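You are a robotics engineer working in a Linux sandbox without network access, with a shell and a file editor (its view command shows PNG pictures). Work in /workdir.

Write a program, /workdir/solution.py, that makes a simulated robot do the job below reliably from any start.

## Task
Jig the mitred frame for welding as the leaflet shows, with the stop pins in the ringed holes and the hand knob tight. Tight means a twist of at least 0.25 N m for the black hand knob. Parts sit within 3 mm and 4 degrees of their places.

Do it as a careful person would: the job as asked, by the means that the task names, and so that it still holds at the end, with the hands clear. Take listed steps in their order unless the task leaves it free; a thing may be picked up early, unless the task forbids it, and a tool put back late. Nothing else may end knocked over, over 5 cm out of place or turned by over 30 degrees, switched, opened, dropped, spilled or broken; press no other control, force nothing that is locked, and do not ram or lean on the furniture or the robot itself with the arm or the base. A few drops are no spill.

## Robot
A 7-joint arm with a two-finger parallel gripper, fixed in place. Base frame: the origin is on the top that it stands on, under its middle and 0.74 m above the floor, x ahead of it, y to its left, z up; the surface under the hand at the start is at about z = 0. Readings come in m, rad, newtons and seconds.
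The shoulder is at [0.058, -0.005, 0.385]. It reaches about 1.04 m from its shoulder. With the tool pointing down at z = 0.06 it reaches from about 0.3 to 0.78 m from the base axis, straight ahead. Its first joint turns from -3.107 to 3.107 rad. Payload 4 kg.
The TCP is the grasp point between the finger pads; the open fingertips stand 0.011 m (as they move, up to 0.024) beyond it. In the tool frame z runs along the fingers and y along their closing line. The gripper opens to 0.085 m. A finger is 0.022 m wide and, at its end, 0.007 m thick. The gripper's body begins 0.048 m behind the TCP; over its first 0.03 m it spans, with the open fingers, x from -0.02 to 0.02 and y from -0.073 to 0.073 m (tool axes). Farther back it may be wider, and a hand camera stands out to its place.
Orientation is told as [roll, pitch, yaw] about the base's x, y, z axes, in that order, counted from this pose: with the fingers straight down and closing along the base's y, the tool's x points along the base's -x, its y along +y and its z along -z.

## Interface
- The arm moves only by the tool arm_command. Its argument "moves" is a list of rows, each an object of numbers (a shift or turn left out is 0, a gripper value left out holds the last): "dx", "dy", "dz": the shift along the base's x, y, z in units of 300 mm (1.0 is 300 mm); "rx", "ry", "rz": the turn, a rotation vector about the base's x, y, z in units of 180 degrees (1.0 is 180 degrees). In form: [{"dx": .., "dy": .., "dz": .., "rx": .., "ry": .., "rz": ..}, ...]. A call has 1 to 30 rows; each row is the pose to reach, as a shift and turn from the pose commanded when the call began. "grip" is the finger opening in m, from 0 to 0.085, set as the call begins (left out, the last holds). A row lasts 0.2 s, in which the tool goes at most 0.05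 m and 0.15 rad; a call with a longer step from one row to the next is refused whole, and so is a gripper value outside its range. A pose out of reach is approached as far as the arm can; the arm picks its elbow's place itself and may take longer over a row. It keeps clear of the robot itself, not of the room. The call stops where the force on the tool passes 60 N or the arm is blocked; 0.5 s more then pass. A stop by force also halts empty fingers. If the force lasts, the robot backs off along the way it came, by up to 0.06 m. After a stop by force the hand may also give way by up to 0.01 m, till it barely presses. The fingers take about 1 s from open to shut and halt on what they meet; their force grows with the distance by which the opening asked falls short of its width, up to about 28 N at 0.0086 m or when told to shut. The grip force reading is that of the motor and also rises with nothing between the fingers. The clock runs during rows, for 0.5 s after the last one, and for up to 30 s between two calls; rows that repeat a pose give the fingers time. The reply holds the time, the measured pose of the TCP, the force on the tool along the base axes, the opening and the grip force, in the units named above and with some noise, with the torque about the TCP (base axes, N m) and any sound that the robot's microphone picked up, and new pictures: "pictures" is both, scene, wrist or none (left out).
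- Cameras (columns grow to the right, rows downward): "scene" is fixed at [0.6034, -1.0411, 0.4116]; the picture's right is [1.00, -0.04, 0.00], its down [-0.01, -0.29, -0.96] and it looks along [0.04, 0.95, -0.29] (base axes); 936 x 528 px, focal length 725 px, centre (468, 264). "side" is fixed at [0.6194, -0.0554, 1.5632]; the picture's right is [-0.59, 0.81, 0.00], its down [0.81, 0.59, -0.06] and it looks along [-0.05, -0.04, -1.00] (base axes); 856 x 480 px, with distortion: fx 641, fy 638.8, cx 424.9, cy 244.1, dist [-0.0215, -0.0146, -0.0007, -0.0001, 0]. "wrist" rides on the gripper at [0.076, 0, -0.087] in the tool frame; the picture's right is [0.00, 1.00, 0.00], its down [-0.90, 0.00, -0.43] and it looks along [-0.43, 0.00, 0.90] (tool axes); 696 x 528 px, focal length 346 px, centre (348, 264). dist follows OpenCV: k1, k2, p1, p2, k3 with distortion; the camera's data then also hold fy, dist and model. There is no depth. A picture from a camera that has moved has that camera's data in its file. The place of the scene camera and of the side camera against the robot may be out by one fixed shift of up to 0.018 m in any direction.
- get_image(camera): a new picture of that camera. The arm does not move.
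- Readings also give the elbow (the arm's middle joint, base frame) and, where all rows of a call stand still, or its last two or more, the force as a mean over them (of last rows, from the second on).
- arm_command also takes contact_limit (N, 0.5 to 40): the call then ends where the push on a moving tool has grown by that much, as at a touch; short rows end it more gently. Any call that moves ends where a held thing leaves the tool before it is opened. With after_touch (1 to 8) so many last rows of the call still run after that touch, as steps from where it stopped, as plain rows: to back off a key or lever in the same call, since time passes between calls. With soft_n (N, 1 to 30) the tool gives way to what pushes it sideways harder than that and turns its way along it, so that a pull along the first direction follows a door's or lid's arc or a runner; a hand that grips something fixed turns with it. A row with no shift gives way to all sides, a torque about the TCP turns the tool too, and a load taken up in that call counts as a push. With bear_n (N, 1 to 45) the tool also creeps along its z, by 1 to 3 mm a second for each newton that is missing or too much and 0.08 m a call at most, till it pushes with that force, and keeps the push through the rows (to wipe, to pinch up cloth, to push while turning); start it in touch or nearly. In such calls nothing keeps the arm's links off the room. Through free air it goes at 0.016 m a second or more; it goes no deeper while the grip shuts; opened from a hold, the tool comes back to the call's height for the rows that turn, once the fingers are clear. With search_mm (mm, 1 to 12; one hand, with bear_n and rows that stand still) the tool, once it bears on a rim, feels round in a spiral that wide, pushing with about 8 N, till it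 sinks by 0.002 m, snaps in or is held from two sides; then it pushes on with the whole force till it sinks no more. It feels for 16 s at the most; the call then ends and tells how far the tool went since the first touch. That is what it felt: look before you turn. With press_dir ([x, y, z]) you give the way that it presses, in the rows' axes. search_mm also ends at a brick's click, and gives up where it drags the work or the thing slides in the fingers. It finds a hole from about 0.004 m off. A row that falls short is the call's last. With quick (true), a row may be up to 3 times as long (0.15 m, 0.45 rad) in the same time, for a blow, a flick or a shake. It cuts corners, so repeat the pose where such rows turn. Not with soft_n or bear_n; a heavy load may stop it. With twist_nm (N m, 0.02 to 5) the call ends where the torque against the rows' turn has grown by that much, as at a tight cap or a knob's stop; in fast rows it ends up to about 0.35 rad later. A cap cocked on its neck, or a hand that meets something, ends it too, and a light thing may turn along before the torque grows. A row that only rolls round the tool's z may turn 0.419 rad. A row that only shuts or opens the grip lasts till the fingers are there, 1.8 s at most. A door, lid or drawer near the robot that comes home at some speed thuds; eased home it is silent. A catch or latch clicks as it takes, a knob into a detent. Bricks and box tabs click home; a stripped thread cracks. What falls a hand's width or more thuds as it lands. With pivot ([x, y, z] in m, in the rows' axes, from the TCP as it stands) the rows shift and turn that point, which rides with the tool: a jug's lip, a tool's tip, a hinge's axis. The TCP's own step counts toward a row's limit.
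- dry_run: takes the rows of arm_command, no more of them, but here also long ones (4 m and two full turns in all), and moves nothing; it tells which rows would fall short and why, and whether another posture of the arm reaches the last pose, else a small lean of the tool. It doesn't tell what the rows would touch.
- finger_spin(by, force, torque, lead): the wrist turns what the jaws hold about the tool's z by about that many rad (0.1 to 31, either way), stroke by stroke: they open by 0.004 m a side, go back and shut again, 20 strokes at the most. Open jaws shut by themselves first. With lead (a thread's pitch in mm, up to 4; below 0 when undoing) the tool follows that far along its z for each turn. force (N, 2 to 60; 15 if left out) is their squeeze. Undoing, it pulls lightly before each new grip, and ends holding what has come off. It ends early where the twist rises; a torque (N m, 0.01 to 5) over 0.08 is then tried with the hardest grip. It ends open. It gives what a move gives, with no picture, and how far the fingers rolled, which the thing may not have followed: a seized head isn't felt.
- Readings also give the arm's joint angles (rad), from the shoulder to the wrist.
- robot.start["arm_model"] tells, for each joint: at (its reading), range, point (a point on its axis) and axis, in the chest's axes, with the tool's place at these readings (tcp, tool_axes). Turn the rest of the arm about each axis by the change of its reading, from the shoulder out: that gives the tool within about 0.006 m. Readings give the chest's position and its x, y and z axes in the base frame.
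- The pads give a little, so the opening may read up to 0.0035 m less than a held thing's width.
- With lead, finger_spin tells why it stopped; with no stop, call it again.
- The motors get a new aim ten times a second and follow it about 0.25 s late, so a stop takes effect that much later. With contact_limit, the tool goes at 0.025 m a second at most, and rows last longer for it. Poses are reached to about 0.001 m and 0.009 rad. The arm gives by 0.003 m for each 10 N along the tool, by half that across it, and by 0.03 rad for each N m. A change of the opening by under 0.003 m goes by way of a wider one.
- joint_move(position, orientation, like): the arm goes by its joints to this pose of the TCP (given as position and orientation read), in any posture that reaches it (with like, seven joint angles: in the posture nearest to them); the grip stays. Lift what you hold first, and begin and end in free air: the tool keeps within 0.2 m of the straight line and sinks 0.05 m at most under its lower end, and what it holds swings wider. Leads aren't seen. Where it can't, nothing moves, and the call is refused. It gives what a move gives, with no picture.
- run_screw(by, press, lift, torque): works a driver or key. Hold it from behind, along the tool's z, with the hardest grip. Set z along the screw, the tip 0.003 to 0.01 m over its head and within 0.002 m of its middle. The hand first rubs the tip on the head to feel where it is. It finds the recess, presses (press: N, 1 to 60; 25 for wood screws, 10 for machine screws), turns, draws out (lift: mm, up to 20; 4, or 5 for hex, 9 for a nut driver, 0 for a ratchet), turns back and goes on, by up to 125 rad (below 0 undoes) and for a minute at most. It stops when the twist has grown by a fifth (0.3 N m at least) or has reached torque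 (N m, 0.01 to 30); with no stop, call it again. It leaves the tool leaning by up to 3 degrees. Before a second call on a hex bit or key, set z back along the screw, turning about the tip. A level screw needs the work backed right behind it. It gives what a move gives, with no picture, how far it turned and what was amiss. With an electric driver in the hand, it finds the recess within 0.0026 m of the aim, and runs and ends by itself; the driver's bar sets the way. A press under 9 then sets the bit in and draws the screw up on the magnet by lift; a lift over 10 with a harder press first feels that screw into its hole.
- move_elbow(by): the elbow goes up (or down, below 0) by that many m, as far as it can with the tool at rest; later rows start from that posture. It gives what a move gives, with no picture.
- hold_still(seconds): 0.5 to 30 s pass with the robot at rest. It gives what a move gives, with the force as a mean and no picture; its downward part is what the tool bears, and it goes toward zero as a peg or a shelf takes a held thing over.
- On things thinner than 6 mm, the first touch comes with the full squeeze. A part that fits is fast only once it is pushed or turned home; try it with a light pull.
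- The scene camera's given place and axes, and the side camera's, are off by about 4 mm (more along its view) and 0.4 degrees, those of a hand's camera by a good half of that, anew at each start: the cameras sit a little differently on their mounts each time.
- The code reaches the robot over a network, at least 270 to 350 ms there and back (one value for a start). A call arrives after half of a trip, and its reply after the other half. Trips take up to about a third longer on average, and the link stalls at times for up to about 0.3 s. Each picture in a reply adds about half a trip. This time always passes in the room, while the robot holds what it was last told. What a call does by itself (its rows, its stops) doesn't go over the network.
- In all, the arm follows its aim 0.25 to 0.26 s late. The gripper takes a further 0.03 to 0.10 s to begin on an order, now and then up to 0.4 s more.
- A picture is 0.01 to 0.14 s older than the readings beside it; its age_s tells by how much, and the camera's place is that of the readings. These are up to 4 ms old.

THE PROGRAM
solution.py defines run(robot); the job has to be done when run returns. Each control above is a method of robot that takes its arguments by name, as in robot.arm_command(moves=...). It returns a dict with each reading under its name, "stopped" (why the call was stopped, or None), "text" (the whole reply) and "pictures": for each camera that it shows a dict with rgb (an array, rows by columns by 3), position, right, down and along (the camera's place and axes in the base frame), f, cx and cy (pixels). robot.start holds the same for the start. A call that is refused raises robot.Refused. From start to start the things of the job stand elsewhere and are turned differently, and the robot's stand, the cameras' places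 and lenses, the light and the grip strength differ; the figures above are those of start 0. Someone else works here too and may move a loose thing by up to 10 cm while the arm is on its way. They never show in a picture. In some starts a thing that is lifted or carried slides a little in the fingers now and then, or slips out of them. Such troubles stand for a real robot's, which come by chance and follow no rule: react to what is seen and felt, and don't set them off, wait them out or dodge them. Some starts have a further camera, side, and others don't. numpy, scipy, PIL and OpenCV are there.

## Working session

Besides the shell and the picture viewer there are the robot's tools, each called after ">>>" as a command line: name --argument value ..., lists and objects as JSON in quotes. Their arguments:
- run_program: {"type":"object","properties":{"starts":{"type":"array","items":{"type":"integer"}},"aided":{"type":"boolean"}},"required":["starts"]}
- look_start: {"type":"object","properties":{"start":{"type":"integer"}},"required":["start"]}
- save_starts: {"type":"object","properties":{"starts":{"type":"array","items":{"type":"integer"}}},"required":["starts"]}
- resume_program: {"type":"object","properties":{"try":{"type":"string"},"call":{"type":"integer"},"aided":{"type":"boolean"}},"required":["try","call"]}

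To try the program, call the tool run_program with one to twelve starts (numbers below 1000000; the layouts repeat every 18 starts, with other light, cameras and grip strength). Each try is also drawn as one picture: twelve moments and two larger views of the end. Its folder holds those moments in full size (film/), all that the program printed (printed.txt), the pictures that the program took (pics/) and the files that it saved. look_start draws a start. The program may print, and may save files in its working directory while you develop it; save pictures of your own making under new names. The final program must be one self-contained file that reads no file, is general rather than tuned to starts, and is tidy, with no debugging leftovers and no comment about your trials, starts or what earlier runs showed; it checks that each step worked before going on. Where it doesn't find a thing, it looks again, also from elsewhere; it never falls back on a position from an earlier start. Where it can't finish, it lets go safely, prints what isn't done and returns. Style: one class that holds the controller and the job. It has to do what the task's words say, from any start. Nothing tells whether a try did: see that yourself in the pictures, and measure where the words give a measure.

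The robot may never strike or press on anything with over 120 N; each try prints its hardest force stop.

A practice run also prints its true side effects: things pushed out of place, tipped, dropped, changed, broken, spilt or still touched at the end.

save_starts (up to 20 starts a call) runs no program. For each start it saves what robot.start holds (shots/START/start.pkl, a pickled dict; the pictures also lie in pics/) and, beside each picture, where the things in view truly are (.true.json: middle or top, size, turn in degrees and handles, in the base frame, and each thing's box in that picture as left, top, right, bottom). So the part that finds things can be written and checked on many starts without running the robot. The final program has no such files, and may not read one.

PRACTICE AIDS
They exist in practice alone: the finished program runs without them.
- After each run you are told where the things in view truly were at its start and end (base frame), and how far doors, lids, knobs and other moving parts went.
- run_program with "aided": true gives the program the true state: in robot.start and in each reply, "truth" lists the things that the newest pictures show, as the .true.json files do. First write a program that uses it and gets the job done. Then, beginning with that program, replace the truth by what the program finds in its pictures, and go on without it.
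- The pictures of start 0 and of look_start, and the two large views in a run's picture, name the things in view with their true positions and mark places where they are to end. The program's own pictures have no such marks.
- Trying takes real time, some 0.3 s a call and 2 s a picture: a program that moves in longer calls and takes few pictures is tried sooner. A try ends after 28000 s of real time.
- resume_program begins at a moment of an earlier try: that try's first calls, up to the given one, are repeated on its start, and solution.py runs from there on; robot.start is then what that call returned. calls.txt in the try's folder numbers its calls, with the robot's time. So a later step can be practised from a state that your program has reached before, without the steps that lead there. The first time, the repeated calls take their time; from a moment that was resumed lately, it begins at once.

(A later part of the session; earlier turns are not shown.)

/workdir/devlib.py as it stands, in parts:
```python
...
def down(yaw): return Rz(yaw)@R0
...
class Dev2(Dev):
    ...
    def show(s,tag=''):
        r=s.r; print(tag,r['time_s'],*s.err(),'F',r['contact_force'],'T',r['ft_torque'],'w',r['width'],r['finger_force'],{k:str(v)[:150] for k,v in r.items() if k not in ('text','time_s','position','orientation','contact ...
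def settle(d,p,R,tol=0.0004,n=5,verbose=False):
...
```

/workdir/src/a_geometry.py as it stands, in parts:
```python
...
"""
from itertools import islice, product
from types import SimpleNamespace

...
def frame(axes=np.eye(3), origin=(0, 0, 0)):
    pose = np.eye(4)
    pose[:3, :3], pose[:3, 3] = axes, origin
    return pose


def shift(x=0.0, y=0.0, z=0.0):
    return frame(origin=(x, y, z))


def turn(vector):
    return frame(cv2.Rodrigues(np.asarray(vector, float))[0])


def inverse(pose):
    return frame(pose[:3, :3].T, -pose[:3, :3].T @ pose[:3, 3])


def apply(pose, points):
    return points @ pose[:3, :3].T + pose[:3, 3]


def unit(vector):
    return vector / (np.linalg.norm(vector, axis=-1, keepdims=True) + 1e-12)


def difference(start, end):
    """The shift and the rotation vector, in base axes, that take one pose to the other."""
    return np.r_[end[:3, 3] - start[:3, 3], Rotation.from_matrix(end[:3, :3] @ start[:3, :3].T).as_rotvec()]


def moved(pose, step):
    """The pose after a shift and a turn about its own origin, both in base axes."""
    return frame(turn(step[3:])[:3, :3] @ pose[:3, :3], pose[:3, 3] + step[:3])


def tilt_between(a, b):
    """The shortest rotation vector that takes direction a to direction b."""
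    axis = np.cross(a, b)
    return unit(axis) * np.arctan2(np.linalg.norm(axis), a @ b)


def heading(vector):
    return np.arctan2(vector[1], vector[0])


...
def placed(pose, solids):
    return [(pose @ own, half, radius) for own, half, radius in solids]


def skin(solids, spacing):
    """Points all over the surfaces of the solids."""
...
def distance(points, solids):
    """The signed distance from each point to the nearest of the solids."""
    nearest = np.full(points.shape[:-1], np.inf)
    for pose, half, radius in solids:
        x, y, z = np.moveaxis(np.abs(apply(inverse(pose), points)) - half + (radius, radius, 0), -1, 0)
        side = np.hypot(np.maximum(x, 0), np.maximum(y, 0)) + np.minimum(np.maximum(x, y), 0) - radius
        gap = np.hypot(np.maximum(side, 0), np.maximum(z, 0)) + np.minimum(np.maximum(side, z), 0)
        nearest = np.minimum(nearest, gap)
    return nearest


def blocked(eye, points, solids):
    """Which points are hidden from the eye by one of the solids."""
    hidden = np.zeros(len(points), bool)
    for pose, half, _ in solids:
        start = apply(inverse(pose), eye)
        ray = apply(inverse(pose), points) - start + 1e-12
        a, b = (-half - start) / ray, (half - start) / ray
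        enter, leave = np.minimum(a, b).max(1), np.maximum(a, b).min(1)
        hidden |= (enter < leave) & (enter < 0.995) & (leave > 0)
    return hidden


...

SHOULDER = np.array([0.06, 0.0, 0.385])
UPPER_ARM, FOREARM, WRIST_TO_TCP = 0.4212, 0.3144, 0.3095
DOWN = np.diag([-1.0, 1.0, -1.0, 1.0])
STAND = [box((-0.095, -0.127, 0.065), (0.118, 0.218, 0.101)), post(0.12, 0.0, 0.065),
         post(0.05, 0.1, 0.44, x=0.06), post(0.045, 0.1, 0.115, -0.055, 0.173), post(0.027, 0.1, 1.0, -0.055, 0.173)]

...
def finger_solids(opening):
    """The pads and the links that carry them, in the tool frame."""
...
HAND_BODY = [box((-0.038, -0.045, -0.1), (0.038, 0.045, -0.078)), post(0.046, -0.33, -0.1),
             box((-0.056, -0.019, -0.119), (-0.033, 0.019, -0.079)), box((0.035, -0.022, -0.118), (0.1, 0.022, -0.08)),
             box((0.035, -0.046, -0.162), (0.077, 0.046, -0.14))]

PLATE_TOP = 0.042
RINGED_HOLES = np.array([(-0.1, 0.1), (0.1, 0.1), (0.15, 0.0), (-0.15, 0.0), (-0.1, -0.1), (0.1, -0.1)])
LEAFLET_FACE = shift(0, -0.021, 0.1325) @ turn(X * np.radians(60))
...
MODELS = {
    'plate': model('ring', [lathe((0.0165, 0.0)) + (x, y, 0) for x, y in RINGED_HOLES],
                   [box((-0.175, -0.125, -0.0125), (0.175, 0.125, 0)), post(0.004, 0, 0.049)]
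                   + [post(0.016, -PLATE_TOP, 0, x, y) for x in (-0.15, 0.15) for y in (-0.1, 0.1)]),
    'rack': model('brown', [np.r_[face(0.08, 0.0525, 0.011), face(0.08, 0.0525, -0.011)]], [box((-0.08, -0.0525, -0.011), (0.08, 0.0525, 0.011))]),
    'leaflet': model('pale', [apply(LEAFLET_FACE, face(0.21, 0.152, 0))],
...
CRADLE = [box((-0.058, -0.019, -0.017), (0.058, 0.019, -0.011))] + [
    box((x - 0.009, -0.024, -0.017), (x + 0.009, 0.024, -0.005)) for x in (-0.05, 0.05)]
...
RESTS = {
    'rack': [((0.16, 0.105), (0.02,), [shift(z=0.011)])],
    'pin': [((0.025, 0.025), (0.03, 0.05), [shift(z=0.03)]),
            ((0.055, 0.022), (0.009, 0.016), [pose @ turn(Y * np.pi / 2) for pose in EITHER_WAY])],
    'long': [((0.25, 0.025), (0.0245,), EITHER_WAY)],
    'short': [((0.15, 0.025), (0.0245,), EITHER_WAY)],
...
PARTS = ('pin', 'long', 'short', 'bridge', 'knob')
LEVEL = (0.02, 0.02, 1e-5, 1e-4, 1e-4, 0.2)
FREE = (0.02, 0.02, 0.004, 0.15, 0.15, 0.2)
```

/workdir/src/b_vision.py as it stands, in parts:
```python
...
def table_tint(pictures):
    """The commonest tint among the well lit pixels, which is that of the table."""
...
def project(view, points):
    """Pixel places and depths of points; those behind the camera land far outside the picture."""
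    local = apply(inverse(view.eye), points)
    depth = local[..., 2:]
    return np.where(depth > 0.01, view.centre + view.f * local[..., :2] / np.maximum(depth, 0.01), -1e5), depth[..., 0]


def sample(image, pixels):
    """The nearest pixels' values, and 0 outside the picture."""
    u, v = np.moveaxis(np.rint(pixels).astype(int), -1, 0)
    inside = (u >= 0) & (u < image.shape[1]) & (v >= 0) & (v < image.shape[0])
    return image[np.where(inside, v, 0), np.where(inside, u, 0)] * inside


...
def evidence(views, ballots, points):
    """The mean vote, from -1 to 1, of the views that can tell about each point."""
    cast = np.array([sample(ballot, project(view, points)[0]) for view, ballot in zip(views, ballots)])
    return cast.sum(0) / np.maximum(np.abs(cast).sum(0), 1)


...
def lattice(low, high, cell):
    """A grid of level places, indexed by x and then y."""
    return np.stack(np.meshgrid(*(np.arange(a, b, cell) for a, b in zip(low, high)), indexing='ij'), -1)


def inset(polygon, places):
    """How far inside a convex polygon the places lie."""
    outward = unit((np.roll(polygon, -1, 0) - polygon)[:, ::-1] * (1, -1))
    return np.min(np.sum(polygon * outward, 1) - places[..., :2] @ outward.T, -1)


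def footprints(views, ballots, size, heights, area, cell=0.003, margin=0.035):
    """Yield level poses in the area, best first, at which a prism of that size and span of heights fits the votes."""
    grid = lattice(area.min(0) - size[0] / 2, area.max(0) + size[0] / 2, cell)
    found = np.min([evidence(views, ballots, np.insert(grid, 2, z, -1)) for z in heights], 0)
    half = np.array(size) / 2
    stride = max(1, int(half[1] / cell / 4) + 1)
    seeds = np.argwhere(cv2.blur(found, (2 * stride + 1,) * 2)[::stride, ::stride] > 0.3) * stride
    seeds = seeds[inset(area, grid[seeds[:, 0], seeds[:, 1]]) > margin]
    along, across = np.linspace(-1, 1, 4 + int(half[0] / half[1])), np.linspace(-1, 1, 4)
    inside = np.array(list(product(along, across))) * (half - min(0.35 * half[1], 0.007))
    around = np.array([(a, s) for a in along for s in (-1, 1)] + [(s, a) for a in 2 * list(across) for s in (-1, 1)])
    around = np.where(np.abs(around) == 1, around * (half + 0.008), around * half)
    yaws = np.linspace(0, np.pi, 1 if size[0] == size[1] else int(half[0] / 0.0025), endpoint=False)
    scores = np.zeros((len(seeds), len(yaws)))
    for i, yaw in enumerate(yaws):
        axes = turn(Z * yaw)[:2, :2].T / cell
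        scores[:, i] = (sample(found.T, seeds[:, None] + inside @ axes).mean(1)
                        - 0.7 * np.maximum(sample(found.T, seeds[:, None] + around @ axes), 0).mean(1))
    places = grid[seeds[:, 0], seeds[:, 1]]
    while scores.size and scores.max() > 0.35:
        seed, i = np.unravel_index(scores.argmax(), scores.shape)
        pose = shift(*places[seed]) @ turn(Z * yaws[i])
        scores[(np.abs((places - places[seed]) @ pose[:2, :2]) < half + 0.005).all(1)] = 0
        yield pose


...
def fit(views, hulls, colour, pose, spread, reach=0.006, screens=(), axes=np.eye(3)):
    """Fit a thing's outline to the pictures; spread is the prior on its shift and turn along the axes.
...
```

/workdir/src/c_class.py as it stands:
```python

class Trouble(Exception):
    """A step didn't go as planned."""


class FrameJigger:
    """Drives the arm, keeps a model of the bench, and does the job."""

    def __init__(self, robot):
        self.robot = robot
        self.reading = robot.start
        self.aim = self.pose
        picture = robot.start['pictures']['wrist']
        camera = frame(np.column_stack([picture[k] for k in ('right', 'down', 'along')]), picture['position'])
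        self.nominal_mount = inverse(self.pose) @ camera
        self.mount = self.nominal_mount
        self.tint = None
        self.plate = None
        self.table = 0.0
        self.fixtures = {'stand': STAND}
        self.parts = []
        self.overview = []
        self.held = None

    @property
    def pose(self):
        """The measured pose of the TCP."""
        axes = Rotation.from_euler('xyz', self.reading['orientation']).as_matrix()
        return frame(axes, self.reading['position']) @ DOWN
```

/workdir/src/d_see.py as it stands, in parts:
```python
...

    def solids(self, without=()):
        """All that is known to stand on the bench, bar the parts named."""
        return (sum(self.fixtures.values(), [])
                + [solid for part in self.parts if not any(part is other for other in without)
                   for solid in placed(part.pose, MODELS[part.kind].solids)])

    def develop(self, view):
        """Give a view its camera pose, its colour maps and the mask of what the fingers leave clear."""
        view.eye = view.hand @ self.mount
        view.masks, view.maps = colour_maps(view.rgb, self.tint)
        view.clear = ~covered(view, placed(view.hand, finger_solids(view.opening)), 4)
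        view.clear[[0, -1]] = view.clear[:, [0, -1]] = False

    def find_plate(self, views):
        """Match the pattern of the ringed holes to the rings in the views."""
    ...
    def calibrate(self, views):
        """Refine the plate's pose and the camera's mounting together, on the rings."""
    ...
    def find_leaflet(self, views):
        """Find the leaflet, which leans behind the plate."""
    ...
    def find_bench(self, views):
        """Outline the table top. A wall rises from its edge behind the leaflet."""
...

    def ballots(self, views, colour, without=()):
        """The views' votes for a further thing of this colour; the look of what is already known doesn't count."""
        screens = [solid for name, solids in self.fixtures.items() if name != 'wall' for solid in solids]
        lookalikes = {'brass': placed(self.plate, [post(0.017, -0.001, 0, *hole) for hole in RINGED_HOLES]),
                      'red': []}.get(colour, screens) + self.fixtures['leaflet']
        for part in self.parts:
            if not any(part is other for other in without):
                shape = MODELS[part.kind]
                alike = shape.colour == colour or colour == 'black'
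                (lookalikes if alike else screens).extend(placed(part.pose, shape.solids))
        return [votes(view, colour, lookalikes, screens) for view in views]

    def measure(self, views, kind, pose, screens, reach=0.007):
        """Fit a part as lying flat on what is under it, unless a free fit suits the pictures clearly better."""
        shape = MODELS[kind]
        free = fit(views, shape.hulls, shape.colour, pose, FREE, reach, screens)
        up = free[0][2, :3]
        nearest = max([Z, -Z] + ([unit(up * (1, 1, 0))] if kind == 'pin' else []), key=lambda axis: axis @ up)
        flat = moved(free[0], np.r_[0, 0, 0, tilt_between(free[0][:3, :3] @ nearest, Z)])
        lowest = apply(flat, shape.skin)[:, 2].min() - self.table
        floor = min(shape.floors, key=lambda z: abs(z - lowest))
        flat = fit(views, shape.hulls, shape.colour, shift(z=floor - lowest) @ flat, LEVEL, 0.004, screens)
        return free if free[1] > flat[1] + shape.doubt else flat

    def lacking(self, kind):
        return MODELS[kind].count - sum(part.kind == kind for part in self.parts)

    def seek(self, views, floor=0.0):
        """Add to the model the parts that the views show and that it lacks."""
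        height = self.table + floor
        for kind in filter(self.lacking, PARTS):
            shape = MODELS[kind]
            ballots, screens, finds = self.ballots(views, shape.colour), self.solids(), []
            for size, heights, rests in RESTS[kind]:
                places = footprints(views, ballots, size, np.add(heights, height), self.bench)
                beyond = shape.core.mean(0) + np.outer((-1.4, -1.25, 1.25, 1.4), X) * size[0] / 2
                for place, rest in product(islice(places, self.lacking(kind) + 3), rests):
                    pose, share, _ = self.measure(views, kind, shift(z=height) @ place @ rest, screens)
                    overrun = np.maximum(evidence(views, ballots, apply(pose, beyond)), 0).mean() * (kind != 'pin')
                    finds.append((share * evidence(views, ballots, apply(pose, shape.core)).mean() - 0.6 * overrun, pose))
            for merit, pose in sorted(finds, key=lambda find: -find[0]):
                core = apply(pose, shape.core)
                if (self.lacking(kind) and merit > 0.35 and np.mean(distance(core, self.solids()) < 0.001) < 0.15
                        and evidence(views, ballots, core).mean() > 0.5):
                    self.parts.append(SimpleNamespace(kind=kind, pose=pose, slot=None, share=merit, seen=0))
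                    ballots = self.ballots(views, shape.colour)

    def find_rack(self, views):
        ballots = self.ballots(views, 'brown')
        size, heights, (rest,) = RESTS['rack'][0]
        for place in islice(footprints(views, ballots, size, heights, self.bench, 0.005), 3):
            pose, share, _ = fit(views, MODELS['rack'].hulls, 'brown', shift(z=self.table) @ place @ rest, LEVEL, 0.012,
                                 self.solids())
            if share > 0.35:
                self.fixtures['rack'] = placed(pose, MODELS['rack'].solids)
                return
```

```bash
cd /workdir && python3 - <<'E'
p='src/a_geometry.py'; s=open(p).read()
s=s.replace("from itertools import islice, product\n","from functools import lru_cache\nfrom itertools import islice, product\n")
s=s.replace("SHOULDER = np.array([0.06, 0.0, 0.385])\nUPPER_ARM, FOREARM, WRIST_TO_TCP = 0.4212, 0.3144, 0.3095\nDOWN = np.diag([-1.0, 1.0, -1.0, 1.0])\n",
"SHOULDER = np.array([0.06, 0.0, 0.385])\nWRIST_TO_TCP = 0.3095\nDOWN = np.diag([-1.0, 1.0, -1.0, 1.0])\nOUTWARD = DOWN @ turn(Z * np.pi)\n")
s=s.replace('''PLATE_TOP = 0.042
''','''

@lru_cache(maxsize=32)
def hand_skin(opening):
    """Points on the hand in the tool frame, each with the room that it should keep as a fourth value."""
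    points = np.r_[skin(finger_solids(opening)[:2], 0.005), skin(finger_solids(opening)[6:8], 0.005),
                   skin(finger_solids(opening), 0.012), skin(HAND_BODY, 0.018)]
    return np.c_[points, np.clip(-0.1 * points[:, 2], 0, 0.009)]


def polar(tools):
    """Tool poses as the arm feels them: the wrist's azimuth and radius about the shoulder, the TCP's
    height, the sines of the tool's lean outward and sideways, and its roll from camera outward."""
    along, facing = tools[..., :3, 2], tools[..., :3, 0]
    wrist = tools[..., :3, 3] - WRIST_TO_TCP * along - SHOULDER
    facing = facing + (along - Z) * facing[..., 2:] / (1.000001 - along[..., 2:])
    wrist, lean, facing = (v[..., 0] + 1j * v[..., 1] for v in (wrist, along, facing))
    lean = np.where(along[..., 2] < 0, lean * np.abs(wrist) / wrist, 1)
    return np.stack([np.angle(wrist), np.abs(wrist), tools[..., 2, 3], lean.real, lean.imag, np.angle(facing / wrist)], -1)


def from_polar(azimuth, radius, height, out, side, roll):
    lean = tilt_between(-Z, np.array([out, side, -np.sqrt(1 - out ** 2 - side ** 2)]))
    return (shift(*SHOULDER[:2]) @ turn(Z * azimuth) @ shift(radius + WRIST_TO_TCP * out, WRIST_TO_TCP * side, height)
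            @ turn(lean) @ turn(Z * roll) @ OUTWARD)


def strain(tools):
    """How awkward tool poses are for the arm with its elbow up; infinite where it can't take them."""
    _, radius, height, out, side, roll = np.moveaxis(polar(tools), -1, 0)
    lean = np.minimum(np.hypot(out, side), 1)
    reach = np.hypot(radius, height + WRIST_TO_TCP * np.sqrt(1 - lean ** 2) - SHOULDER[2])
    spare = np.minimum(np.minimum(0.727 - reach, reach - 0.252), radius - 0.2)
    able = (spare > 0) & (np.abs(roll) < 2.65) & (lean < 0.8)
    return np.where(able, lean + 0.015 * roll ** 4 + 0.5 * np.exp(-np.abs(spare) / 0.012), np.inf)


def effort(start, end):
    """The length of a move; a turn of 3 rad takes as long as a shift of 1 m."""
    step = difference(start, end)
    return max(np.linalg.norm(step[:3]), np.linalg.norm(step[3:]) / 3)


def leg(start, end, stride, eased=False):
    """The poses, at most a stride apart, that lead from one polar place to another."""
    rough = [from_polar(*place) for place in np.linspace(start, end, 7)]
    length = 6 * max(map(effort, rough, rough[1:]))
    shares = np.linspace(0, 1, 2 + int(length * (1.5 if eased else 1) / stride))[1:]
    return [from_polar(*(start + (end - start) * (t * t * (3 - 2 * t) if eased else t))) for t in shares]


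PLATE_TOP = 0.042
''')
s=s.replace('''        x, y, z = np.moveaxis(np.abs(apply(inverse(pose), points)) - half + (radius, radius, 0), -1, 0)''','''        x, y, z = np.moveaxis(np.abs((points - pose[:3, 3]) @ pose[:3, :3]) - half + (radius, radius, 0), -1, 0)''')
s=s.replace('''def blocked(eye''','''def clearance(points, solids, floor, enough=0.03):
    """The least room, counted up to enough, that points keep beyond their own margins from the solids and the floor."""
    points, margins = points[:, :3], points[:, 3]
    least = min(enough, np.min(points[:, 2] - floor - margins))
    low, high = points.min(0), points.max(0)
    for solid in solids:
        centre, extent = solid[0][:3, 3], np.abs(solid[0][:3, :3]) @ solid[1] + max(least, 0) + margins.max()
        if (centre + extent > low).all() and (centre - extent < high).all():
            near = np.flatnonzero(points[:, 2] < centre[2] + extent[2])
            near = near[(np.abs(points[near, :2] - centre[:2]) < extent[:2]).all(1)]
            least = np.min(distance(points[near], [solid]) - margins[near], initial=least)
    return least


def blocked(eye''')
s+='''

def grips(points, pitches, depths, gaps, flips=(0,)):
    """Ways to hold a part: the tool poses in its frame, the fingers' gaps to it, and how poor each way is.

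    All but the flips come as {value: cost}; depth is how far the held point lies beyond the TCP.
    """
    ways = list(product(points, flips, pitches, depths, gaps))
    return SimpleNamespace(
        tools=np.array([shift(*point) @ turn(Z * flip) @ turn(Y * np.radians(pitch)) @ OUTWARD @ shift(z=-depth)
                        for point, flip, pitch, depth, _ in ways]),
        gaps=[way[4] for way in ways],
        costs=np.array([points[p] + pitches[a] + depths[d] + gaps[g] for p, _, a, d, g in ways]))


def both_ways(costs):
    return {sign * value: cost for value, cost in costs.items() for sign in (1, -1)}


def along_x(costs):
    return {(x, 0, 0): cost for x, cost in both_ways(costs).items()}


def spins(count):
    return [turn(Z * angle) for angle in np.linspace(0, 2 * np.pi, count, endpoint=False)]


def handling(width, ways, turns, slots, slot_turns, way_in, tolerance, play=0.0025):
    """How a kind of part is gripped and fitted.

    turns are those that leave it looking the same. way_in lists the (outward, up) offsets from its
    slot by which it is brought in; from the last of them it goes straight down.
    """
    return SimpleNamespace(width=width, play=play, grips=ways, turns=np.array(turns), slots=slots, slot_turns=slot_turns,
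                           way_in=way_in, tolerance=tolerance)


GAPS = {0.009: 0, 0.006: 0.15, 0.0035: 0.6}
PITCHES = both_ways({0: 0, 7: 0.02, 14: 0.04, 21: 0.06, 28: 0.1, 35: 0.2})
HANDLING = {
    'pin': handling(0.025, grips({(0, 0, 0.012): 0}, {**PITCHES, **both_ways({45: 0.3, 90: 0})}, {0.01: 0, 0.017: 0.2, 0.021: 0.4}, GAPS),
                    spins(24), [shift(x, y, 0.01) for x, y in RINGED_HOLES], spins(16), [(0, 0.04), (0, 0.023)], 0.0025),
    'long': handling(0.025, grips(along_x({0: 0, 0.012: 0.15, 0.024: 0.4}), PITCHES, {0.0165: 0, 0.02: 0.2}, GAPS, (0, np.pi)),
                     spins(1), [spin @ shift(0, 0.0747, 0.0125) for spin in spins(2)], spins(1),
                     [(-0.003, 0.054), (-0.003, 0.005), (0, 0.004)], 0.0025),
    'short': handling(0.025, grips(along_x({0.03: 0, 0.038: 0.3}), PITCHES, {0.0165: 0, 0.02: 0.2}, GAPS, (0, np.pi)),
                      spins(1), [spin @ shift(0, 0.1247, 0.0125) for spin in spins(4)[1::2]], spins(1),
                      [(-0.003, 0.054), (-0.003, 0.03), (0, 0.028)], 0.0025),
    'bridge': handling(0.03, grips(along_x({0: 0.1, 0.012: 0, 0.024: 0.05, 0.034: 0.3}), PITCHES, {0.0175: 0, 0.021: 0.2}, GAPS),
                       spins(2), [spins(4)[1] @ shift(z=0.03)], spins(2), [(0, 0.04), (0, 0.027)], 0.0028),
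    'knob': handling(0.041, grips({(0, 0, 0.007): 0}, PITCHES, {0.014: 0, 0.019: 0.2}, GAPS),
                     spins(24), [spins(4)[1] @ shift(z=0.058)], spins(2), [(0, 0.022), (0, 0.008)], 0.0025, 0.006),
}
KNOB_HOME = 0.049
STAND_OFF = 0.055
'''
open(p,'w').write(s)
E
cat > src/e_move.py <<'E'
    # ------------------------------------------------------------ moving

    def call(self, control, **arguments):
        """Use one of the robot's controls and keep its readings. Gives why it was stopped, if it was."""
        try:
            self.reading = getattr(self.robot, control)(**arguments)
        except self.robot.Refused as refusal:
            raise Trouble(f'{control} was refused: {refusal}') from None
        stopped = self.reading['stopped']
        if self.held and ('left the tool' in (stopped or '') or not self.grips(self.held)):
            part, self.held = self.held, None
            part.pose, part.lost = self.pose @ self.hold, True
            raise Trouble(f'the {part.kind} slipped from the fingers')
        if any(key.startswith('out of reach') for key in self.reading):
            raise Trouble('the arm fell short')
        return stopped

    def grips(self, part):
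        return abs(self.reading['width'] - HANDLING[part.kind].width) < HANDLING[part.kind].play

    def rows(self, poses):
        scale = np.repeat((0.3, np.pi), 3)
        return [dict(zip(('dx', 'dy', 'dz', 'rx', 'ry', 'rz'), (difference(self.pose, pose) / scale).tolist()))
                for pose in poses]

    def follow(self, poses, **options):
        return self.call('arm_command', moves=self.rows(poses), **options)

    def line(self, target, stride=0.015, **options):
        """Go straight to a pose near by. Gives why the move was stopped, if it was."""
        step, count = difference(self.pose, target), min(1 + int(effort(self.pose, target) / stride), 29)
        return self.follow([moved(self.pose, step * i / count) for i in range(1, count + 1)], **options)

    def settle(self, target):
        """Trim away the arm's tracking error."""
        for gain in (1.0, 0.8, 0.7, 0.6, 0.6):
            error = difference(self.pose, target)
            if np.linalg.norm(error * (1, 1, 0.5, 0.06, 0.06, 0.08)) < 0.0007:
                return
            self.follow([moved(self.pose, gain * error)] * 2)

    def creep(self, target):
        """Go to a pose by a way that should be free, and stop at any touch."""
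        while True:
            share = min(1.0, 0.022 / max(effort(self.pose, target), 1e-6))
            if self.line(moved(self.pose, difference(self.pose, target) * share), contact_limit=6):
                return effort(self.pose, target) < 0.003
            if share == 1.0:
                return True

    def open_to(self, opening):
        self.follow([self.pose] * 2, grip=opening)

    def moving_points(self, opening=None):
        """The skin of the hand and of what it holds, in the tool frame."""
        points = hand_skin(round(self.reading['width'] if opening is None else opening, 3))
        if self.held:
            points = np.r_[points, np.insert(apply(self.hold, MODELS[self.held.kind].skin), 3, 0, 1)]
        return points

    def room(self, poses, points, solids):
        """The least clearance of points that ride through these poses."""
        cloud = np.vstack([np.c_[apply(pose, points[:, :3]), points[:, 3]] for pose in poses])
        return clearance(cloud, solids, self.table)

    def route(self, target, points):
        """The polar corners of a free way to the target: up, round the robot, and down. None if there is none."""
        start, end, solids = polar(self.pose), polar(target), self.solids()
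        tightest = min(self.room([self.pose], points, solids), self.room([target], points, solids))
        for extra, tucked in product((0, 0.02, 0.04, 0.07, 0.11, 0.16, 0.22, 0.28), (False, True)):
            stops = np.array([start, start, start, end, end, end])
            stops[1:5, 2] = max(start[2], end[2]) + extra
            if tucked:
                stops[2:4, 1], stops[2:4, 3:5] = np.clip(min(start[1], end[1]), 0.3, 0.36), 0
            legs = [leg(a, b, 0.016) for a, b in zip(stops, stops[1:])]
            if effort(self.pose, target) < 0.02 and tightest > 0:
                return stops[[0, -1]]
            if (np.isfinite(strain(np.array(sum(legs[1:], []))[::-1][:-4])).all()
                    and self.room(sum(legs[1:4], []), points, solids) > 0.012
                    and self.room(legs[0] + legs[4], points, solids) > min(0.008, tightest - 0.001)):
                return stops
        return None

    def sweep(self, stops, **options):
        """Drive through polar corners, easing into each."""
        stride, batch = (0.034 if self.held else 0.043), []
        for start, end in zip(stops, stops[1:]):
            pieces = np.linspace(start, end, 2 + len(leg(start, end, stride, True)) // 26)
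            for poses in (leg(a, b, stride, True) for a, b in zip(pieces, pieces[1:]) if np.abs(a - b).max() > 1e-4):
                if len(batch) + len(poses) > 28:
                    self.drive(batch, **options)
                    batch = []
                batch += poses
        self.drive(batch or [self.pose], **options)

    def drive(self, poses, **options):
        stopped = self.follow(poses + poses[-1:], **options)
        if stopped:
            raise Trouble(f'a free move was stopped: {stopped}')

    def travel(self, target, opening=None):
        stops = self.route(target, np.r_[self.moving_points(), self.moving_points(opening)] if opening else self.moving_points())
        if stops is None:
            raise Trouble('no free way was found')
        self.sweep(stops, **({} if opening is None else {'grip': opening}))

    def feasible(self, *targets):
        """Whether the robot itself expects to get through these poses."""
        stops = [polar(pose) for pose in (self.pose,) + targets]
        poses = [pose for a, b in zip(stops, stops[1:]) for pose in leg(a, b, 0.14)]
        try:
            return 'would fall short' not in self.robot.dry_run(moves=self.rows(poses[:30]))
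        except self.robot.Refused:
            return True

    def raise_elbow(self):
        """Keep the elbow over the line from the shoulder to the wrist, as the reach is reckoned for that."""
        joints = self.reading['joint angles']
        if abs(np.sin(joints[1]) * np.sin(joints[2])) > 0.2:
            self.call('move_elbow', by=0.2)

E
cat > src/f_look.py <<'E'
    # ------------------------------------------------------------ looking

    def take_view(self):
        self.follow([self.pose], pictures='wrist')
        picture = self.reading['pictures']['wrist']
        camera = np.column_stack([picture[k] for k in ('right', 'down', 'along')])
        view = SimpleNamespace(rgb=picture['rgb'], hand=frame(camera @ self.nominal_mount[:3, :3].T, self.reading['position']),
                               f=picture['f'], centre=np.array([picture['cx'], picture['cy']]), opening=self.reading['width'])
        if self.tint is not None:
            self.develop(view)
        return view

    def look_at(self, points, span, earlier=(), without=None, rolls=np.radians(np.arange(-135, 136, 45))):
        """Take a view of the points from that far, and from a side that the earlier views lack."""
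        centre, solids, options = points.mean(0), self.solids(without), []
        leans = [(0, 0), (0.55, 0), (0.7, 0), (-0.55, 0)] + [0.33 * spin[:2, 0] for spin in spins(8)]
        for lean, roll in product(leans, rolls):
            eye = from_polar(heading(centre - SHOULDER), 0, 0, *lean, roll) @ self.mount
            ray = eye[:3, :3] @ unit(Z - 0.15 * Y)
            eye[:3, 3] = centre - span * ray
            tool = eye @ inverse(self.mount)
            if np.isfinite(strain(tool)):
                x, y, z = apply(inverse(eye), points).T
                hidden = (blocked(eye[:3, 3], points, solids + placed(tool, finger_solids(self.reading['width'])))
                          | (np.abs(x) > 0.93 * z) | (np.abs(y) > 0.7 * z))
                alike = sum(np.exp((ray @ unit(centre - view.eye[:3, 3]) - 1) / 0.1) for view in earlier)
                travel = effort(self.pose, tool) + abs(polar(tool)[5] - polar(self.pose)[5]) / 6
                options.append((travel + 0.4 * strain(tool) + 1.5 * (1 + ray[2]) + 3 * hidden.mean() + 1.5 * alike, tool))
        for _, tool in sorted(options, key=lambda option: option[0])[:25]:
            if self.room([tool], self.moving_points(), self.solids()) > 0.02:
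                stops = self.route(tool, self.moving_points())
                if stops is not None and self.feasible(tool):
                    self.sweep(stops)
                    return self.take_view()
        raise Trouble('no place to look from was found')

    def scan(self):
        """Take views all round the bench from above anything that stands on it."""
        side = 1 if self.pose[1, 3] > 0 else -1
        places = [np.array([side * azimuth, radius, height, out, 0, 0])
                  for radius, height, out, sense in ((0.295, 0.375, 0.0, -1), (0.33, 0.35, 0.57, 1))
                  for azimuth in sense * np.radians((-64, -32, 0, 32, 64))]
        if self.line(shift(z=max(0.0, 0.375 - self.pose[2, 3])) @ self.pose, 0.03, grip=0.0):
            raise Trouble('the hand could not rise')
        first = from_polar(*places[0])
        self.call('joint_move', position=first[:3, 3].tolist(), like=[float(places[0][0]), -0.1, 0, 1.95, 0, 1.3, 0],
                  orientation=Rotation.from_matrix((first @ DOWN)[:3, :3]).as_euler('xyz').tolist())
        views = []
        for place in places:
            self.sweep([polar(self.pose), place])
            views.append(self.take_view())
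        return views

    def survey(self):
        """Build the model of the bench."""
        views = self.scan()
        self.tint = table_tint([view.rgb for view in views])
        for view in views:
            self.develop(view)
        self.find_plate(views)
        self.calibrate(views)
        self.find_leaflet(views)
        self.find_bench(views)
        rings = apply(self.plate, np.insert(RINGED_HOLES, 2, 0, 1))
        for roll in np.radians((0, 125, 45, -45, -125)[1:]):
            views.append(self.look_at(rings, 0.29, rolls=[roll]))
        self.calibrate(views)
        self.find_rack(views)
        self.seek(views)

    def forget(self, part):
        self.parts = [other for other in self.parts if other is not part]

    def support(self, views, part):
        """The share of a part's visible core that has its colour, and how many views' worth was visible."""
        core, hits = apply(part.pose, MODELS[part.kind].core), []
        for view in views:
            pixels = project(view, core)[0]
            visible = sample(view.clear, pixels) & ~blocked(view.eye[:3, 3], core, self.solids(part))
            hits += list(sample(view.masks[MODELS[part.kind].colour], pixels)[visible])
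        return np.mean(hits or 1), len(hits) / len(core)

    def inspect(self, part):
        """Look at a part's place from two sides and find anew what lies there.

        Gives the part as it was found, or None, and the views.
        """
        shape, views = MODELS[part.kind], []
        points = apply(part.pose, np.vstack(shape.hulls))
        for _ in range(2):
            views.append(self.look_at(points, 0.2 + 0.3 * np.ptp(shape.skin[:, 0]), views, part))
        self.forget(part)
        for other in self.parts:
            share, seen = self.support(views, other)
            if other.slot is None and share < 0.5 < seen:
                self.forget(other)
        known = len(self.parts)
        self.seek(views, part.pose[:2, 3], [part])
        found = [other for other in self.parts[known:] if other.kind == part.kind]
        return min(found, key=lambda other: np.linalg.norm(other.pose[:3, 3] - part.pose[:3, 3]), default=None), views

    def see_held(self):
        """Measure how the held part sits between the fingers."""
        view, shape = self.take_view(), MODELS[self.held.kind]
        fits = [fit([view], shape.hulls, shape.colour, view.hand @ start @ self.hold, IN_HAND, 0.005, (), view.hand[:3, :3])
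                for start in (shift(), shift(0.006), shift(-0.006), shift(z=0.006))]
        pose, share, _ = max(fits, key=lambda one: one[1] + 0.05 * (one is fits[0]))
        if share > 0.4:
            self.hold = inverse(view.hand) @ pose

E
cat > src/g_job.py <<'E'
    # ------------------------------------------------------------ handling

    def fits(self, tool, opening, solids, ways):
        """Whether the open hand has room at a pose and on the given ways out of it."""
        points = hand_skin(round(opening, 3))
        return (self.room([tool], points, solids) > 0.0015
                and self.room([shift(*(way * back)) @ tool for way in ways for back in (0.012, 0.026, 0.04, STAND_OFF)],
                              points, solids) > 0.0015)

    def way_out(self, part, tool, solids):
        """The least level shift after which a gripped part can be lifted, as from under the plate's rim."""
        own = np.insert(apply(inverse(tool) @ part.pose, MODELS[part.kind].skin), 3, 0, 1)
        hand = hand_skin(HANDLING[part.kind].width)
        needed = min(self.room([tool], own, solids), 0.002) - 0.001
        for step in [np.zeros(3)] + [length * spin[:3, 0] for length in (0.005, 0.012, 0.022) for spin in spins(12)]:
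            slide = [shift(*(step * share)) @ tool for share in (0.5, 1)]
            lift = [shift(z=z) @ slide[1] for z in np.arange(0.007, 0.06, 0.007)]
            if (self.room(lift, own, solids) > needed + 0.0025 * (needed > -0.002) and self.room(slide, own, solids) > needed
                    and self.room(slide + lift, hand, solids) > 0.001):
                return step
        return None

    def plan(self, part, goals, upright=False):
        """The easiest grip that suits both the part's place and one of the goals, or None."""
        how, solids = HANDLING[part.kind], self.solids(part)
        starts, goals = part.pose @ how.turns, np.array(goals)
        picks, places = starts[:, None] @ how.grips.tools, goals[:, None] @ how.grips.tools
        place_costs = strain(places) + np.where(upright & (places[..., 2, 2] > -0.999), np.inf, 0)
        costs = strain(picks) + how.grips.costs + place_costs.min(0)
        for failure in self.failures:
            costs += 0.6 * np.exp(-np.sum(((picks - failure)[..., :3, :] * (2, 2, 2, 40)) ** 2, (-1, -2)))

        @lru_cache(maxsize=None)
        def goal_for(grip):
            for index in np.argsort(place_costs[:, grip])[:np.isfinite(place_costs[:, grip]).sum()]:
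                tool = places[index, grip]
                if self.fits(tool, how.width + RELEASE, solids, (Z, -tool[:3, 2])):
                    return index

        refusals = 0
        for start, grip in zip(*np.unravel_index(np.argsort(costs, None)[:np.isfinite(costs).sum()], costs.shape)):
            tool, opening = picks[start, grip], how.width + 2 * how.grips.gaps[grip]
            before = tool @ shift(z=-STAND_OFF)
            if not (np.isfinite(strain(before)) and self.fits(tool, opening, solids, [-tool[:3, 2]])
                    and self.room([tool], hand_skin(how.width), solids) > 0.0012 and goal_for(grip) is not None):
                continue
            slide = self.way_out(part, tool, solids)
            if slide is not None and self.feasible(before, tool, shift(z=0.06) @ tool, shift(z=0.05) @ places[goal_for(grip), grip]):
                return SimpleNamespace(start=starts[start], tool=tool, before=before, opening=opening, slide=slide,
                                       goal=goals[goal_for(grip)])
            refusals += 1
            if refusals > 25:
                break
        return None

    def pick(self, part, views, goals, upright=False):
        """Grip and lift a part so that it can be taken to one of the goals. Gives that goal, or None if no grip suits."""
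        plan = self.plan(part, goals, upright)
        if plan is None:
            return None
        self.travel(plan.before, plan.opening)
        view = self.take_view()
        pose, share, _ = self.measure(views + [view], part.kind, part.pose, self.solids(part), 0.004)
        if self.support([view], part)[0] < 0.75 or np.linalg.norm((pose - part.pose)[:3, 3]) > 0.006:
            raise Trouble(f'the {part.kind} is no longer where it was')
        part.pose = pose
        plan = self.plan(part, goals, upright)
        if plan is None:
            return None
        self.failures.append(plan.tool)
        self.travel(plan.before, plan.opening)
        self.settle(plan.before)
        if not self.creep(plan.tool):
            raise Trouble(f'the fingers met something on the way to the {part.kind}')
        self.settle(plan.tool)
        hold = inverse(self.pose) @ plan.start
        self.follow([self.pose], grip=0.0)
        if not self.grips(part):
            raise Trouble(f'the fingers did not close on the {part.kind}')
        self.failures.pop()
        hold = moved(hold, np.r_[0, -hold[1, 3], 0, tilt_between(hold[:3, 1], Y * np.sign(hold[1, 1]))])
        self.held, self.hold, part.slot = part, hold, None
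        if plan.slide.any():
            self.creep(shift(*plan.slide, ) @ shift(z=0.001) @ self.pose)
        if not self.creep(shift(z=0.021) @ self.pose):
            raise Trouble(f'the {part.kind} caught on something')
        self.line(shift(z=0.04) @ self.pose)
        return plan.goal

    def put(self, goal, way_in):
        """Bring the held part down on a goal by touch, and let go once it is down."""
        part = self.held

        def tool_at(outward, up):
            return shift(z=up) @ goal @ shift(y=outward) @ inverse(self.hold)

        def standing_proud():
            return (self.pose @ self.hold)[2, 3] - goal[2, 3]

        self.travel(tool_at(*way_in[0]))
        for _ in range(3):
            self.see_held()
            self.settle(tool_at(*way_in[0]))
            if all(self.creep(tool_at(*offsets)) for offsets in way_in[1:]):
                self.settle(tool_at(*way_in[-1]))
                self.line(shift(z=-way_in[-1][1] - 0.006) @ self.pose, contact_limit=7)
            if standing_proud() > 0.003:
                self.follow([self.pose] * 4, bear_n=10, search_mm=4, press_dir=[0, 0, -1])
            if standing_proud() < 0.0035:
                return self.let_go()
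            self.line(shift(z=way_in[0][1] - standing_proud()) @ self.pose)
        raise Trouble(f'the {part.kind} would not go down')

    def let_go(self):
        part, self.held = self.held, None
        part.pose = self.pose @ self.hold
        self.open_to(self.reading['width'] + RELEASE)

    def back_off(self):
        self.creep(self.pose @ shift(z=-0.02))
        self.line(self.pose @ shift(z=0.02 - STAND_OFF))

    def free_spots(self, part):
        """Poses in which a part would rest near by with room all round, and well within reach."""
        shape, solids = MODELS[part.kind], self.solids(part)
        rest = frame(levelled(part.kind, part.pose)[:3, :3])
        rest = shift(z=self.table - apply(rest, shape.skin)[:, 2].min()) @ rest
        grid = np.insert(lattice(self.bench.min(0), self.bench.max(0), 0.03), 2, self.table + 0.03, -1).reshape(-1, 3)
        radius = np.hypot(*(grid - SHOULDER)[:, :2].T)
        grid = grid[(inset(self.bench, grid) > 0.1) & (radius > 0.3) & (radius < 0.62) & (distance(grid, solids) > 0.06)]
        spots, own = [], np.insert(shape.skin, 3, 0, 1)
        for place in grid[np.argsort(np.linalg.norm(grid - part.pose[:3, 3], axis=1))]:
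            poses = [shift(*place[:2]) @ spin @ rest for spin in spins(12)]
            spots += [pose for pose in poses if clearance(np.c_[apply(pose, shape.skin), own[:, 3]], solids, -1, 0.04) > 0.035]
            if len(spots) > 50:
                break
        return spots

    def drag(self, part):
        """Draw a tube that can't be gripped to where it can be, with the shut fingertips on its top."""
        shape, solids, hand = MODELS[part.kind], self.solids(part), hand_skin(0.0)
        own = np.insert(shape.skin + (0, 0, 0.001), 3, 0, 1)
        needed = min(self.room([part.pose], own, solids), 0.004) - 0.0015
        options = []
        for length, spin in product((0.03, 0.05, 0.08, 0.12, 0.17, 0.23), spins(24)):
            step = length * spin[:3, 0]
            path = [shift(*(step * share)) @ part.pose for share in np.linspace(0, 1, 2 + int(length / 0.012))]
            end = path[-1][:3, 3]
            radius, gap = np.hypot(*(end - SHOULDER)[:2]), distance(apply(path[-1], np.outer((-0.04, 0, 0.04), X)), solids).min()
            if inset(self.bench, end) > 0.1 and self.room(path, own, solids) > needed:
                options.append((length + 6 * max(radius - 0.68, 0.3 - radius, 0) + 12 * max(0.042 - gap, 0), step))
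        for _, step in sorted(options, key=lambda option: option[0])[:8]:
            presses = []
            for out, roll, across in product(np.arange(-0.6, 0.7, 0.075), np.radians(np.arange(-150, 151, 15)), (0, 0.007, -0.007)):
                spot = apply(part.pose, np.array([0, across, 0.0125]))
                axes = frame(from_polar(heading(spot - SHOULDER), 0, 0, out, 0, roll)[:3, :3])
                tips = apply(axes, hand[:, :3])
                tool = shift(*(spot - tips[tips[:, 2] < tips[:, 2].min() + 0.0008].mean(0))) @ axes
                presses.append((strain(tool) + strain(shift(*step) @ tool) + 30 * abs(across), tool))
            for cost, tool in sorted(presses, key=lambda press: press[0])[:150]:
                path = [shift(*(step * share)) @ tool for share in np.linspace(0, 1, 8)]
                if (np.isfinite(cost) and self.room(path + [shift(z=z) @ tool for z in (0.015, 0.03)], hand, solids) > 0.003
                        and self.feasible(shift(z=0.03) @ tool, tool, path[-1])):
                    self.travel(shift(z=0.03) @ tool, 0.0)
                    self.settle(shift(z=0.03) @ tool)
                    if not self.line(shift(z=-0.036) @ self.pose, contact_limit=5):
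                        raise Trouble(f'the {part.kind} was not under the fingers')
                    self.line(shift(*step) @ self.pose, 0.007, bear_n=8, press_dir=[0, 0, -1])
                    part.pose = shift(*(self.pose - tool)[:2, 3]) @ part.pose
                    self.line(shift(z=0.04) @ self.pose)
                    return
        raise Trouble(f'the {part.kind} can be neither gripped nor drawn out')

    # ------------------------------------------------------------ the job

    def slot_pose(self, kind, slot):
        return self.plate @ HANDLING[kind].slots[slot]

    def open_slots(self, kind):
        taken = [part.slot for part in self.parts if part.kind == kind]
        return [slot for slot in range(MODELS[kind].count) if slot not in taken]

    def misfit(self, part, slot):
        """A part's distance and angle from a slot."""
        error = inverse(self.slot_pose(part.kind, slot)) @ part.pose
        axis = 2 if part.kind in ('pin', 'knob') else 1
        return np.linalg.norm(error[:3, 3]), np.arccos(min(1.0, abs(error[axis, axis])))

    def fetch(self, kind):
        """Take one more part of a kind to its place, or make it easier to take."""
        how = HANDLING[kind]
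        loose = [part for part in self.parts if part.kind == kind and part.slot is None]
        if not loose:
            return self.search()
        chosen = min(loose, key=lambda part: (part.put_off, effort(frame(origin=self.pose[:3, 3]), frame(origin=part.pose[:3, 3]))))
        part, views = self.inspect(chosen)
        if part is None:
            return self.search(chosen.pose[:3, 3])
        goals = [self.slot_pose(kind, slot) @ spin for slot in self.open_slots(kind) for spin in how.slot_turns]
        goal = self.pick(part, views, goals, upright=kind == 'knob')
        if goal is not None:
            slot = min(self.open_slots(kind), key=lambda slot: np.linalg.norm((self.slot_pose(kind, slot) - goal)[:3, 3]))
            self.put(goal, how.way_in)
            if kind == 'knob':
                self.tighten(part)
            self.back_off()
            self.check(part, slot)
        elif len(loose) > 1 and not chosen.put_off:
            part.put_off = True
        elif MODELS[kind].colour == 'steel' and not chosen.dragged:
            part.dragged = part.put_off = True
            self.drag(part)
        else:
            goal = self.pick(part, views, self.free_spots(part))
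            if goal is None:
                raise Trouble(f'no grip on the {kind} was found')
            self.put(goal, [(0, 0.03), (0, 0.006)])
            self.back_off()

    def check(self, part, slot):
        """Look at a part that was put in a slot, and count it as fitted if it sits there."""
        shape = MODELS[part.kind]
        views = [self.look_at(apply(part.pose, np.vstack(shape.hulls)), 0.17 + 0.25 * np.ptp(shape.skin[:, 0]), (), part)]
        part.pose, share, _ = self.measure(views, part.kind, part.pose, self.solids(part))
        off, angle = self.misfit(part, slot)
        if part.kind == 'knob' or share > 0.4 and off < HANDLING[part.kind].tolerance and angle < 0.06:
            part.slot = slot

    def tighten(self, knob):
        for _ in range(6):
            stopped = self.call('finger_spin', by=25, force=20, torque=0.5, lead=1.25)
            if stopped:
                break
        knob.pose = self.pose @ self.hold

    def search(self, near=None):
        self.seek(self.scan())

    def recover(self):
        """Get the hand empty and clear after a step went wrong."""
        if self.held:
            self.line(shift(z=0.03) @ self.pose, contact_limit=10)
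            self.held.pose = self.pose @ self.hold
            spots = np.array(self.free_spots(self.held))
            self.put(spots[np.argmin(strain(spots @ inverse(self.hold)))], [(0, 0.03), (0, 0.006)])
        elif self.reading['finger_force'] > 5 and self.reading['width'] > 0.005:
            self.open_to(min(self.reading['width'] + RELEASE, 0.085))
        self.back_off()

    def install(self, kind):
        for _ in range(3 * MODELS[kind].count + 6):
            if not self.open_slots(kind):
                return
            try:
                self.raise_elbow()
                self.fetch(kind)
            except Trouble as trouble:
                print(f'{trouble}; trying again')
                self.recover()
        raise Trouble(f'not every {kind} could be fitted')

    def do_job(self):
        self.survey()
        for kind in PARTS:
            self.install(kind)


def run(robot):
    FrameJigger(robot).do_job()
E
python3 - <<'E'
p='/workdir/src/d_see.py'; s=open(p).read()
a=s.index("    def solids("); b=s.index("    def develop")
s=s[:a]+'''    def solids(self, without=None):
        """All that is known to stand on the bench, bar one part."""
        return (sum(self.fixtures.values(), [])
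                + [solid for part in self.parts if part is not without and part is not self.held and not part.lost
                   for solid in placed(part.pose, MODELS[part.kind].solids)])

'''+s[b:]
s=s.replace("def ballots(self, views, colour, without=()):","def ballots(self, views, colour):")
s=s.replace('''            if not any(part is other for other in without):
                shape = MODELS[part.kind]
                alike = shape.colour == colour or colour == 'black'
                (lookalikes if alike else screens).extend(placed(part.pose, shape.solids))
''','''            shape = MODELS[part.kind]
            alike = shape.colour == colour or colour == 'black'
            (lookalikes if alike else screens).extend(placed(part.pose, shape.solids))
''')
s=s.replace('''        up = free[0][2, :3]
        nearest = max([Z, -Z] + ([unit(up * (1, 1, 0))] if kind == 'pin' else []), key=lambda axis: axis @ up)
        flat = moved(free[0], np.r_[0, 0, 0, tilt_between(free[0][:3, :3] @ nearest, Z)])
''','''        flat = levelled(kind, free[0])
''')
a=s.index("    def seek("); b=s.index("    def find_rack")
s=s[:a]+'''    def seek(self, views, near=None, guesses=(), floor=0.0):
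        """Add to the model the parts that it lacks and that the views show, anywhere or near a place."""
        height = self.table + floor
        for kind in filter(self.lacking, PARTS):
            shape = MODELS[kind]
            ballots, screens, finds = self.ballots(views, shape.colour), self.solids(), []
            starts = [guess.pose for guess in guesses if guess.kind == kind]
            for size, heights, rests in RESTS[kind]:
                places = footprints(views, ballots, size, np.add(heights, height), self.bench, near)
                starts += [shift(z=height) @ place @ rest for place in islice(places, self.lacking(kind) + 3) for rest in rests]
            beyond = shape.core.mean(0) + np.outer((-1, 1), X * np.ptp(shape.core[:, 0]) * 0.85)
            for start in starts:
                pose, share, _ = self.measure(views, kind, start, screens)
                overrun = np.maximum(evidence(views, ballots, apply(pose, beyond)), 0).mean() * (kind != 'pin')
                finds.append((share * evidence(views, ballots, apply(pose, shape.core)).mean() - 0.6 * overrun, pose))
            for merit, pose in sorted(finds, key=lambda find: -find[0]):
                core = apply(pose, shape.core)
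                if (self.lacking(kind) and merit > 0.35 and np.mean(distance(core, self.solids()) < 0.001) < 0.3
                        and evidence(views, ballots, core).mean() > 0.5):
                    self.parts.append(SimpleNamespace(kind=kind, pose=pose, slot=None, lost=False, put_off=False, dragged=False,
                                                      share=merit))
                    ballots = self.ballots(views, shape.colour)
        for part in self.parts:
            if part.kind == 'bridge' and part.slot is None and 0.013 < part.pose[2, 3] - self.table < 0.021:
                self.fixtures.setdefault('cradle', placed(part.pose, CRADLE))

'''+s[b:]
s=s.replace("self.bench, 0.005), 3)","self.bench, cell=0.005), 3)")
open(p,'w').write(s)
p='/workdir/src/b_vision.py'; s=open(p).read()
s=s.replace("def footprints(views, ballots, size, heights, area, cell=0.003, margin=0.035):","def footprints(views, ballots, size, heights, area, near=None, cell=0.003):")
s=s.replace("    grid = lattice(area.min(0) - size[0] / 2, area.max(0) + size[0] / 2, cell)\n","    low, high = (area.min(0), area.max(0)) if near is None else (near - 0.16, near + 0.16)\n    grid = lattice(low - size[0] / 2, high + size[0] / 2, cell)\n")
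s=s.replace("> margin]","> 0.035]")
open(p,'w').write(s)
p='/workdir/src/a_geometry.py'; s=open(p).read()
s=s.replace('''FREE = (0.02, 0.02, 0.004, 0.15, 0.15, 0.2)
''','''FREE = (0.02, 0.02, 0.004, 0.15, 0.15, 0.2)
IN_HAND = (0.002, 0.0002, 0.001, 0.002, 0.03, 0.002)


def levelled(kind, pose):
    """The pose turned to the nearest way of resting on a level top."""
    up = pose[2, :3]
    nearest = max([Z, -Z] + ([unit(up * (1, 1, 0))] if kind == 'pin' else []), key=lambda axis: axis @ up)
    return moved(pose, np.r_[0, 0, 0, tilt_between(pose[:3, :3] @ nearest, Z)])
''')
s+="RELEASE = 0.012\n"
open(p,'w').write(s)
p='/workdir/src/c_class.py'; s=open(p).read()
s=s.replace("        self.aim = self.pose\n","").replace("        self.overview = []\n","        self.failures = []\n").replace("        self.held = None\n","        self.held = None\n        self.hold = None\n")
open(p,'w').write(s)
E
python3 tmp/v3.py 18 25
```

```text
18 [0.1 0.2 0.9 1.  6.5]
   12 pin(0.2,-1.6,-0.4 q0.92) pin(0.5,-1.4,-0.4 q0.89) pin(-0.1,-1.1,-0.4 q0.88) pin(0.3,-0.9,-0.2 t90/90 q0.85) pin(0.3,-1.3,-1.9 q0.82) pin(1.9,-3.2,-2.4 t14/23 q0.73) long(-0.9,-1.1,-0.9 y0.0 q0.99) long(-0.9,-0.8,-0.9 y0.4 q0.92) short(-1.4,-2.3,-0.9 y0.7 q0.89) short(-1.5,-0.8,-0.9 y-0.6 q0.84) bridge(1.0,-0.8,-0.4 y179.6 q0.99) knob(0.9,-0.9,-0.4 q0.65)
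25 [0.1 0.2 0.8 0.9 5.1]
   11 pin(-0.8,1.0,0.6 q0.97) pin(-1.2,0.1,0.6 q0.91) pin(-1.1,0.3,0.9 t90/90 q0.89) pin(-0.4,0.7,0.6 q0.84) pin(-1.5,0.3,0.6 q0.82) pin(-0.6,-0.0,0.6 q0.50) long(-1.2,1.7,0.1 y0.0 q0.94) long(0.3,3.1,0.1 y1.2 q0.75) short(-0.7,1.3,0.1 y0.5 q0.93) short(0.0,1.5,0.1 y0.2 q0.85) bridge(-0.3,0.3,0.6 y-180.0 q0.83)
```

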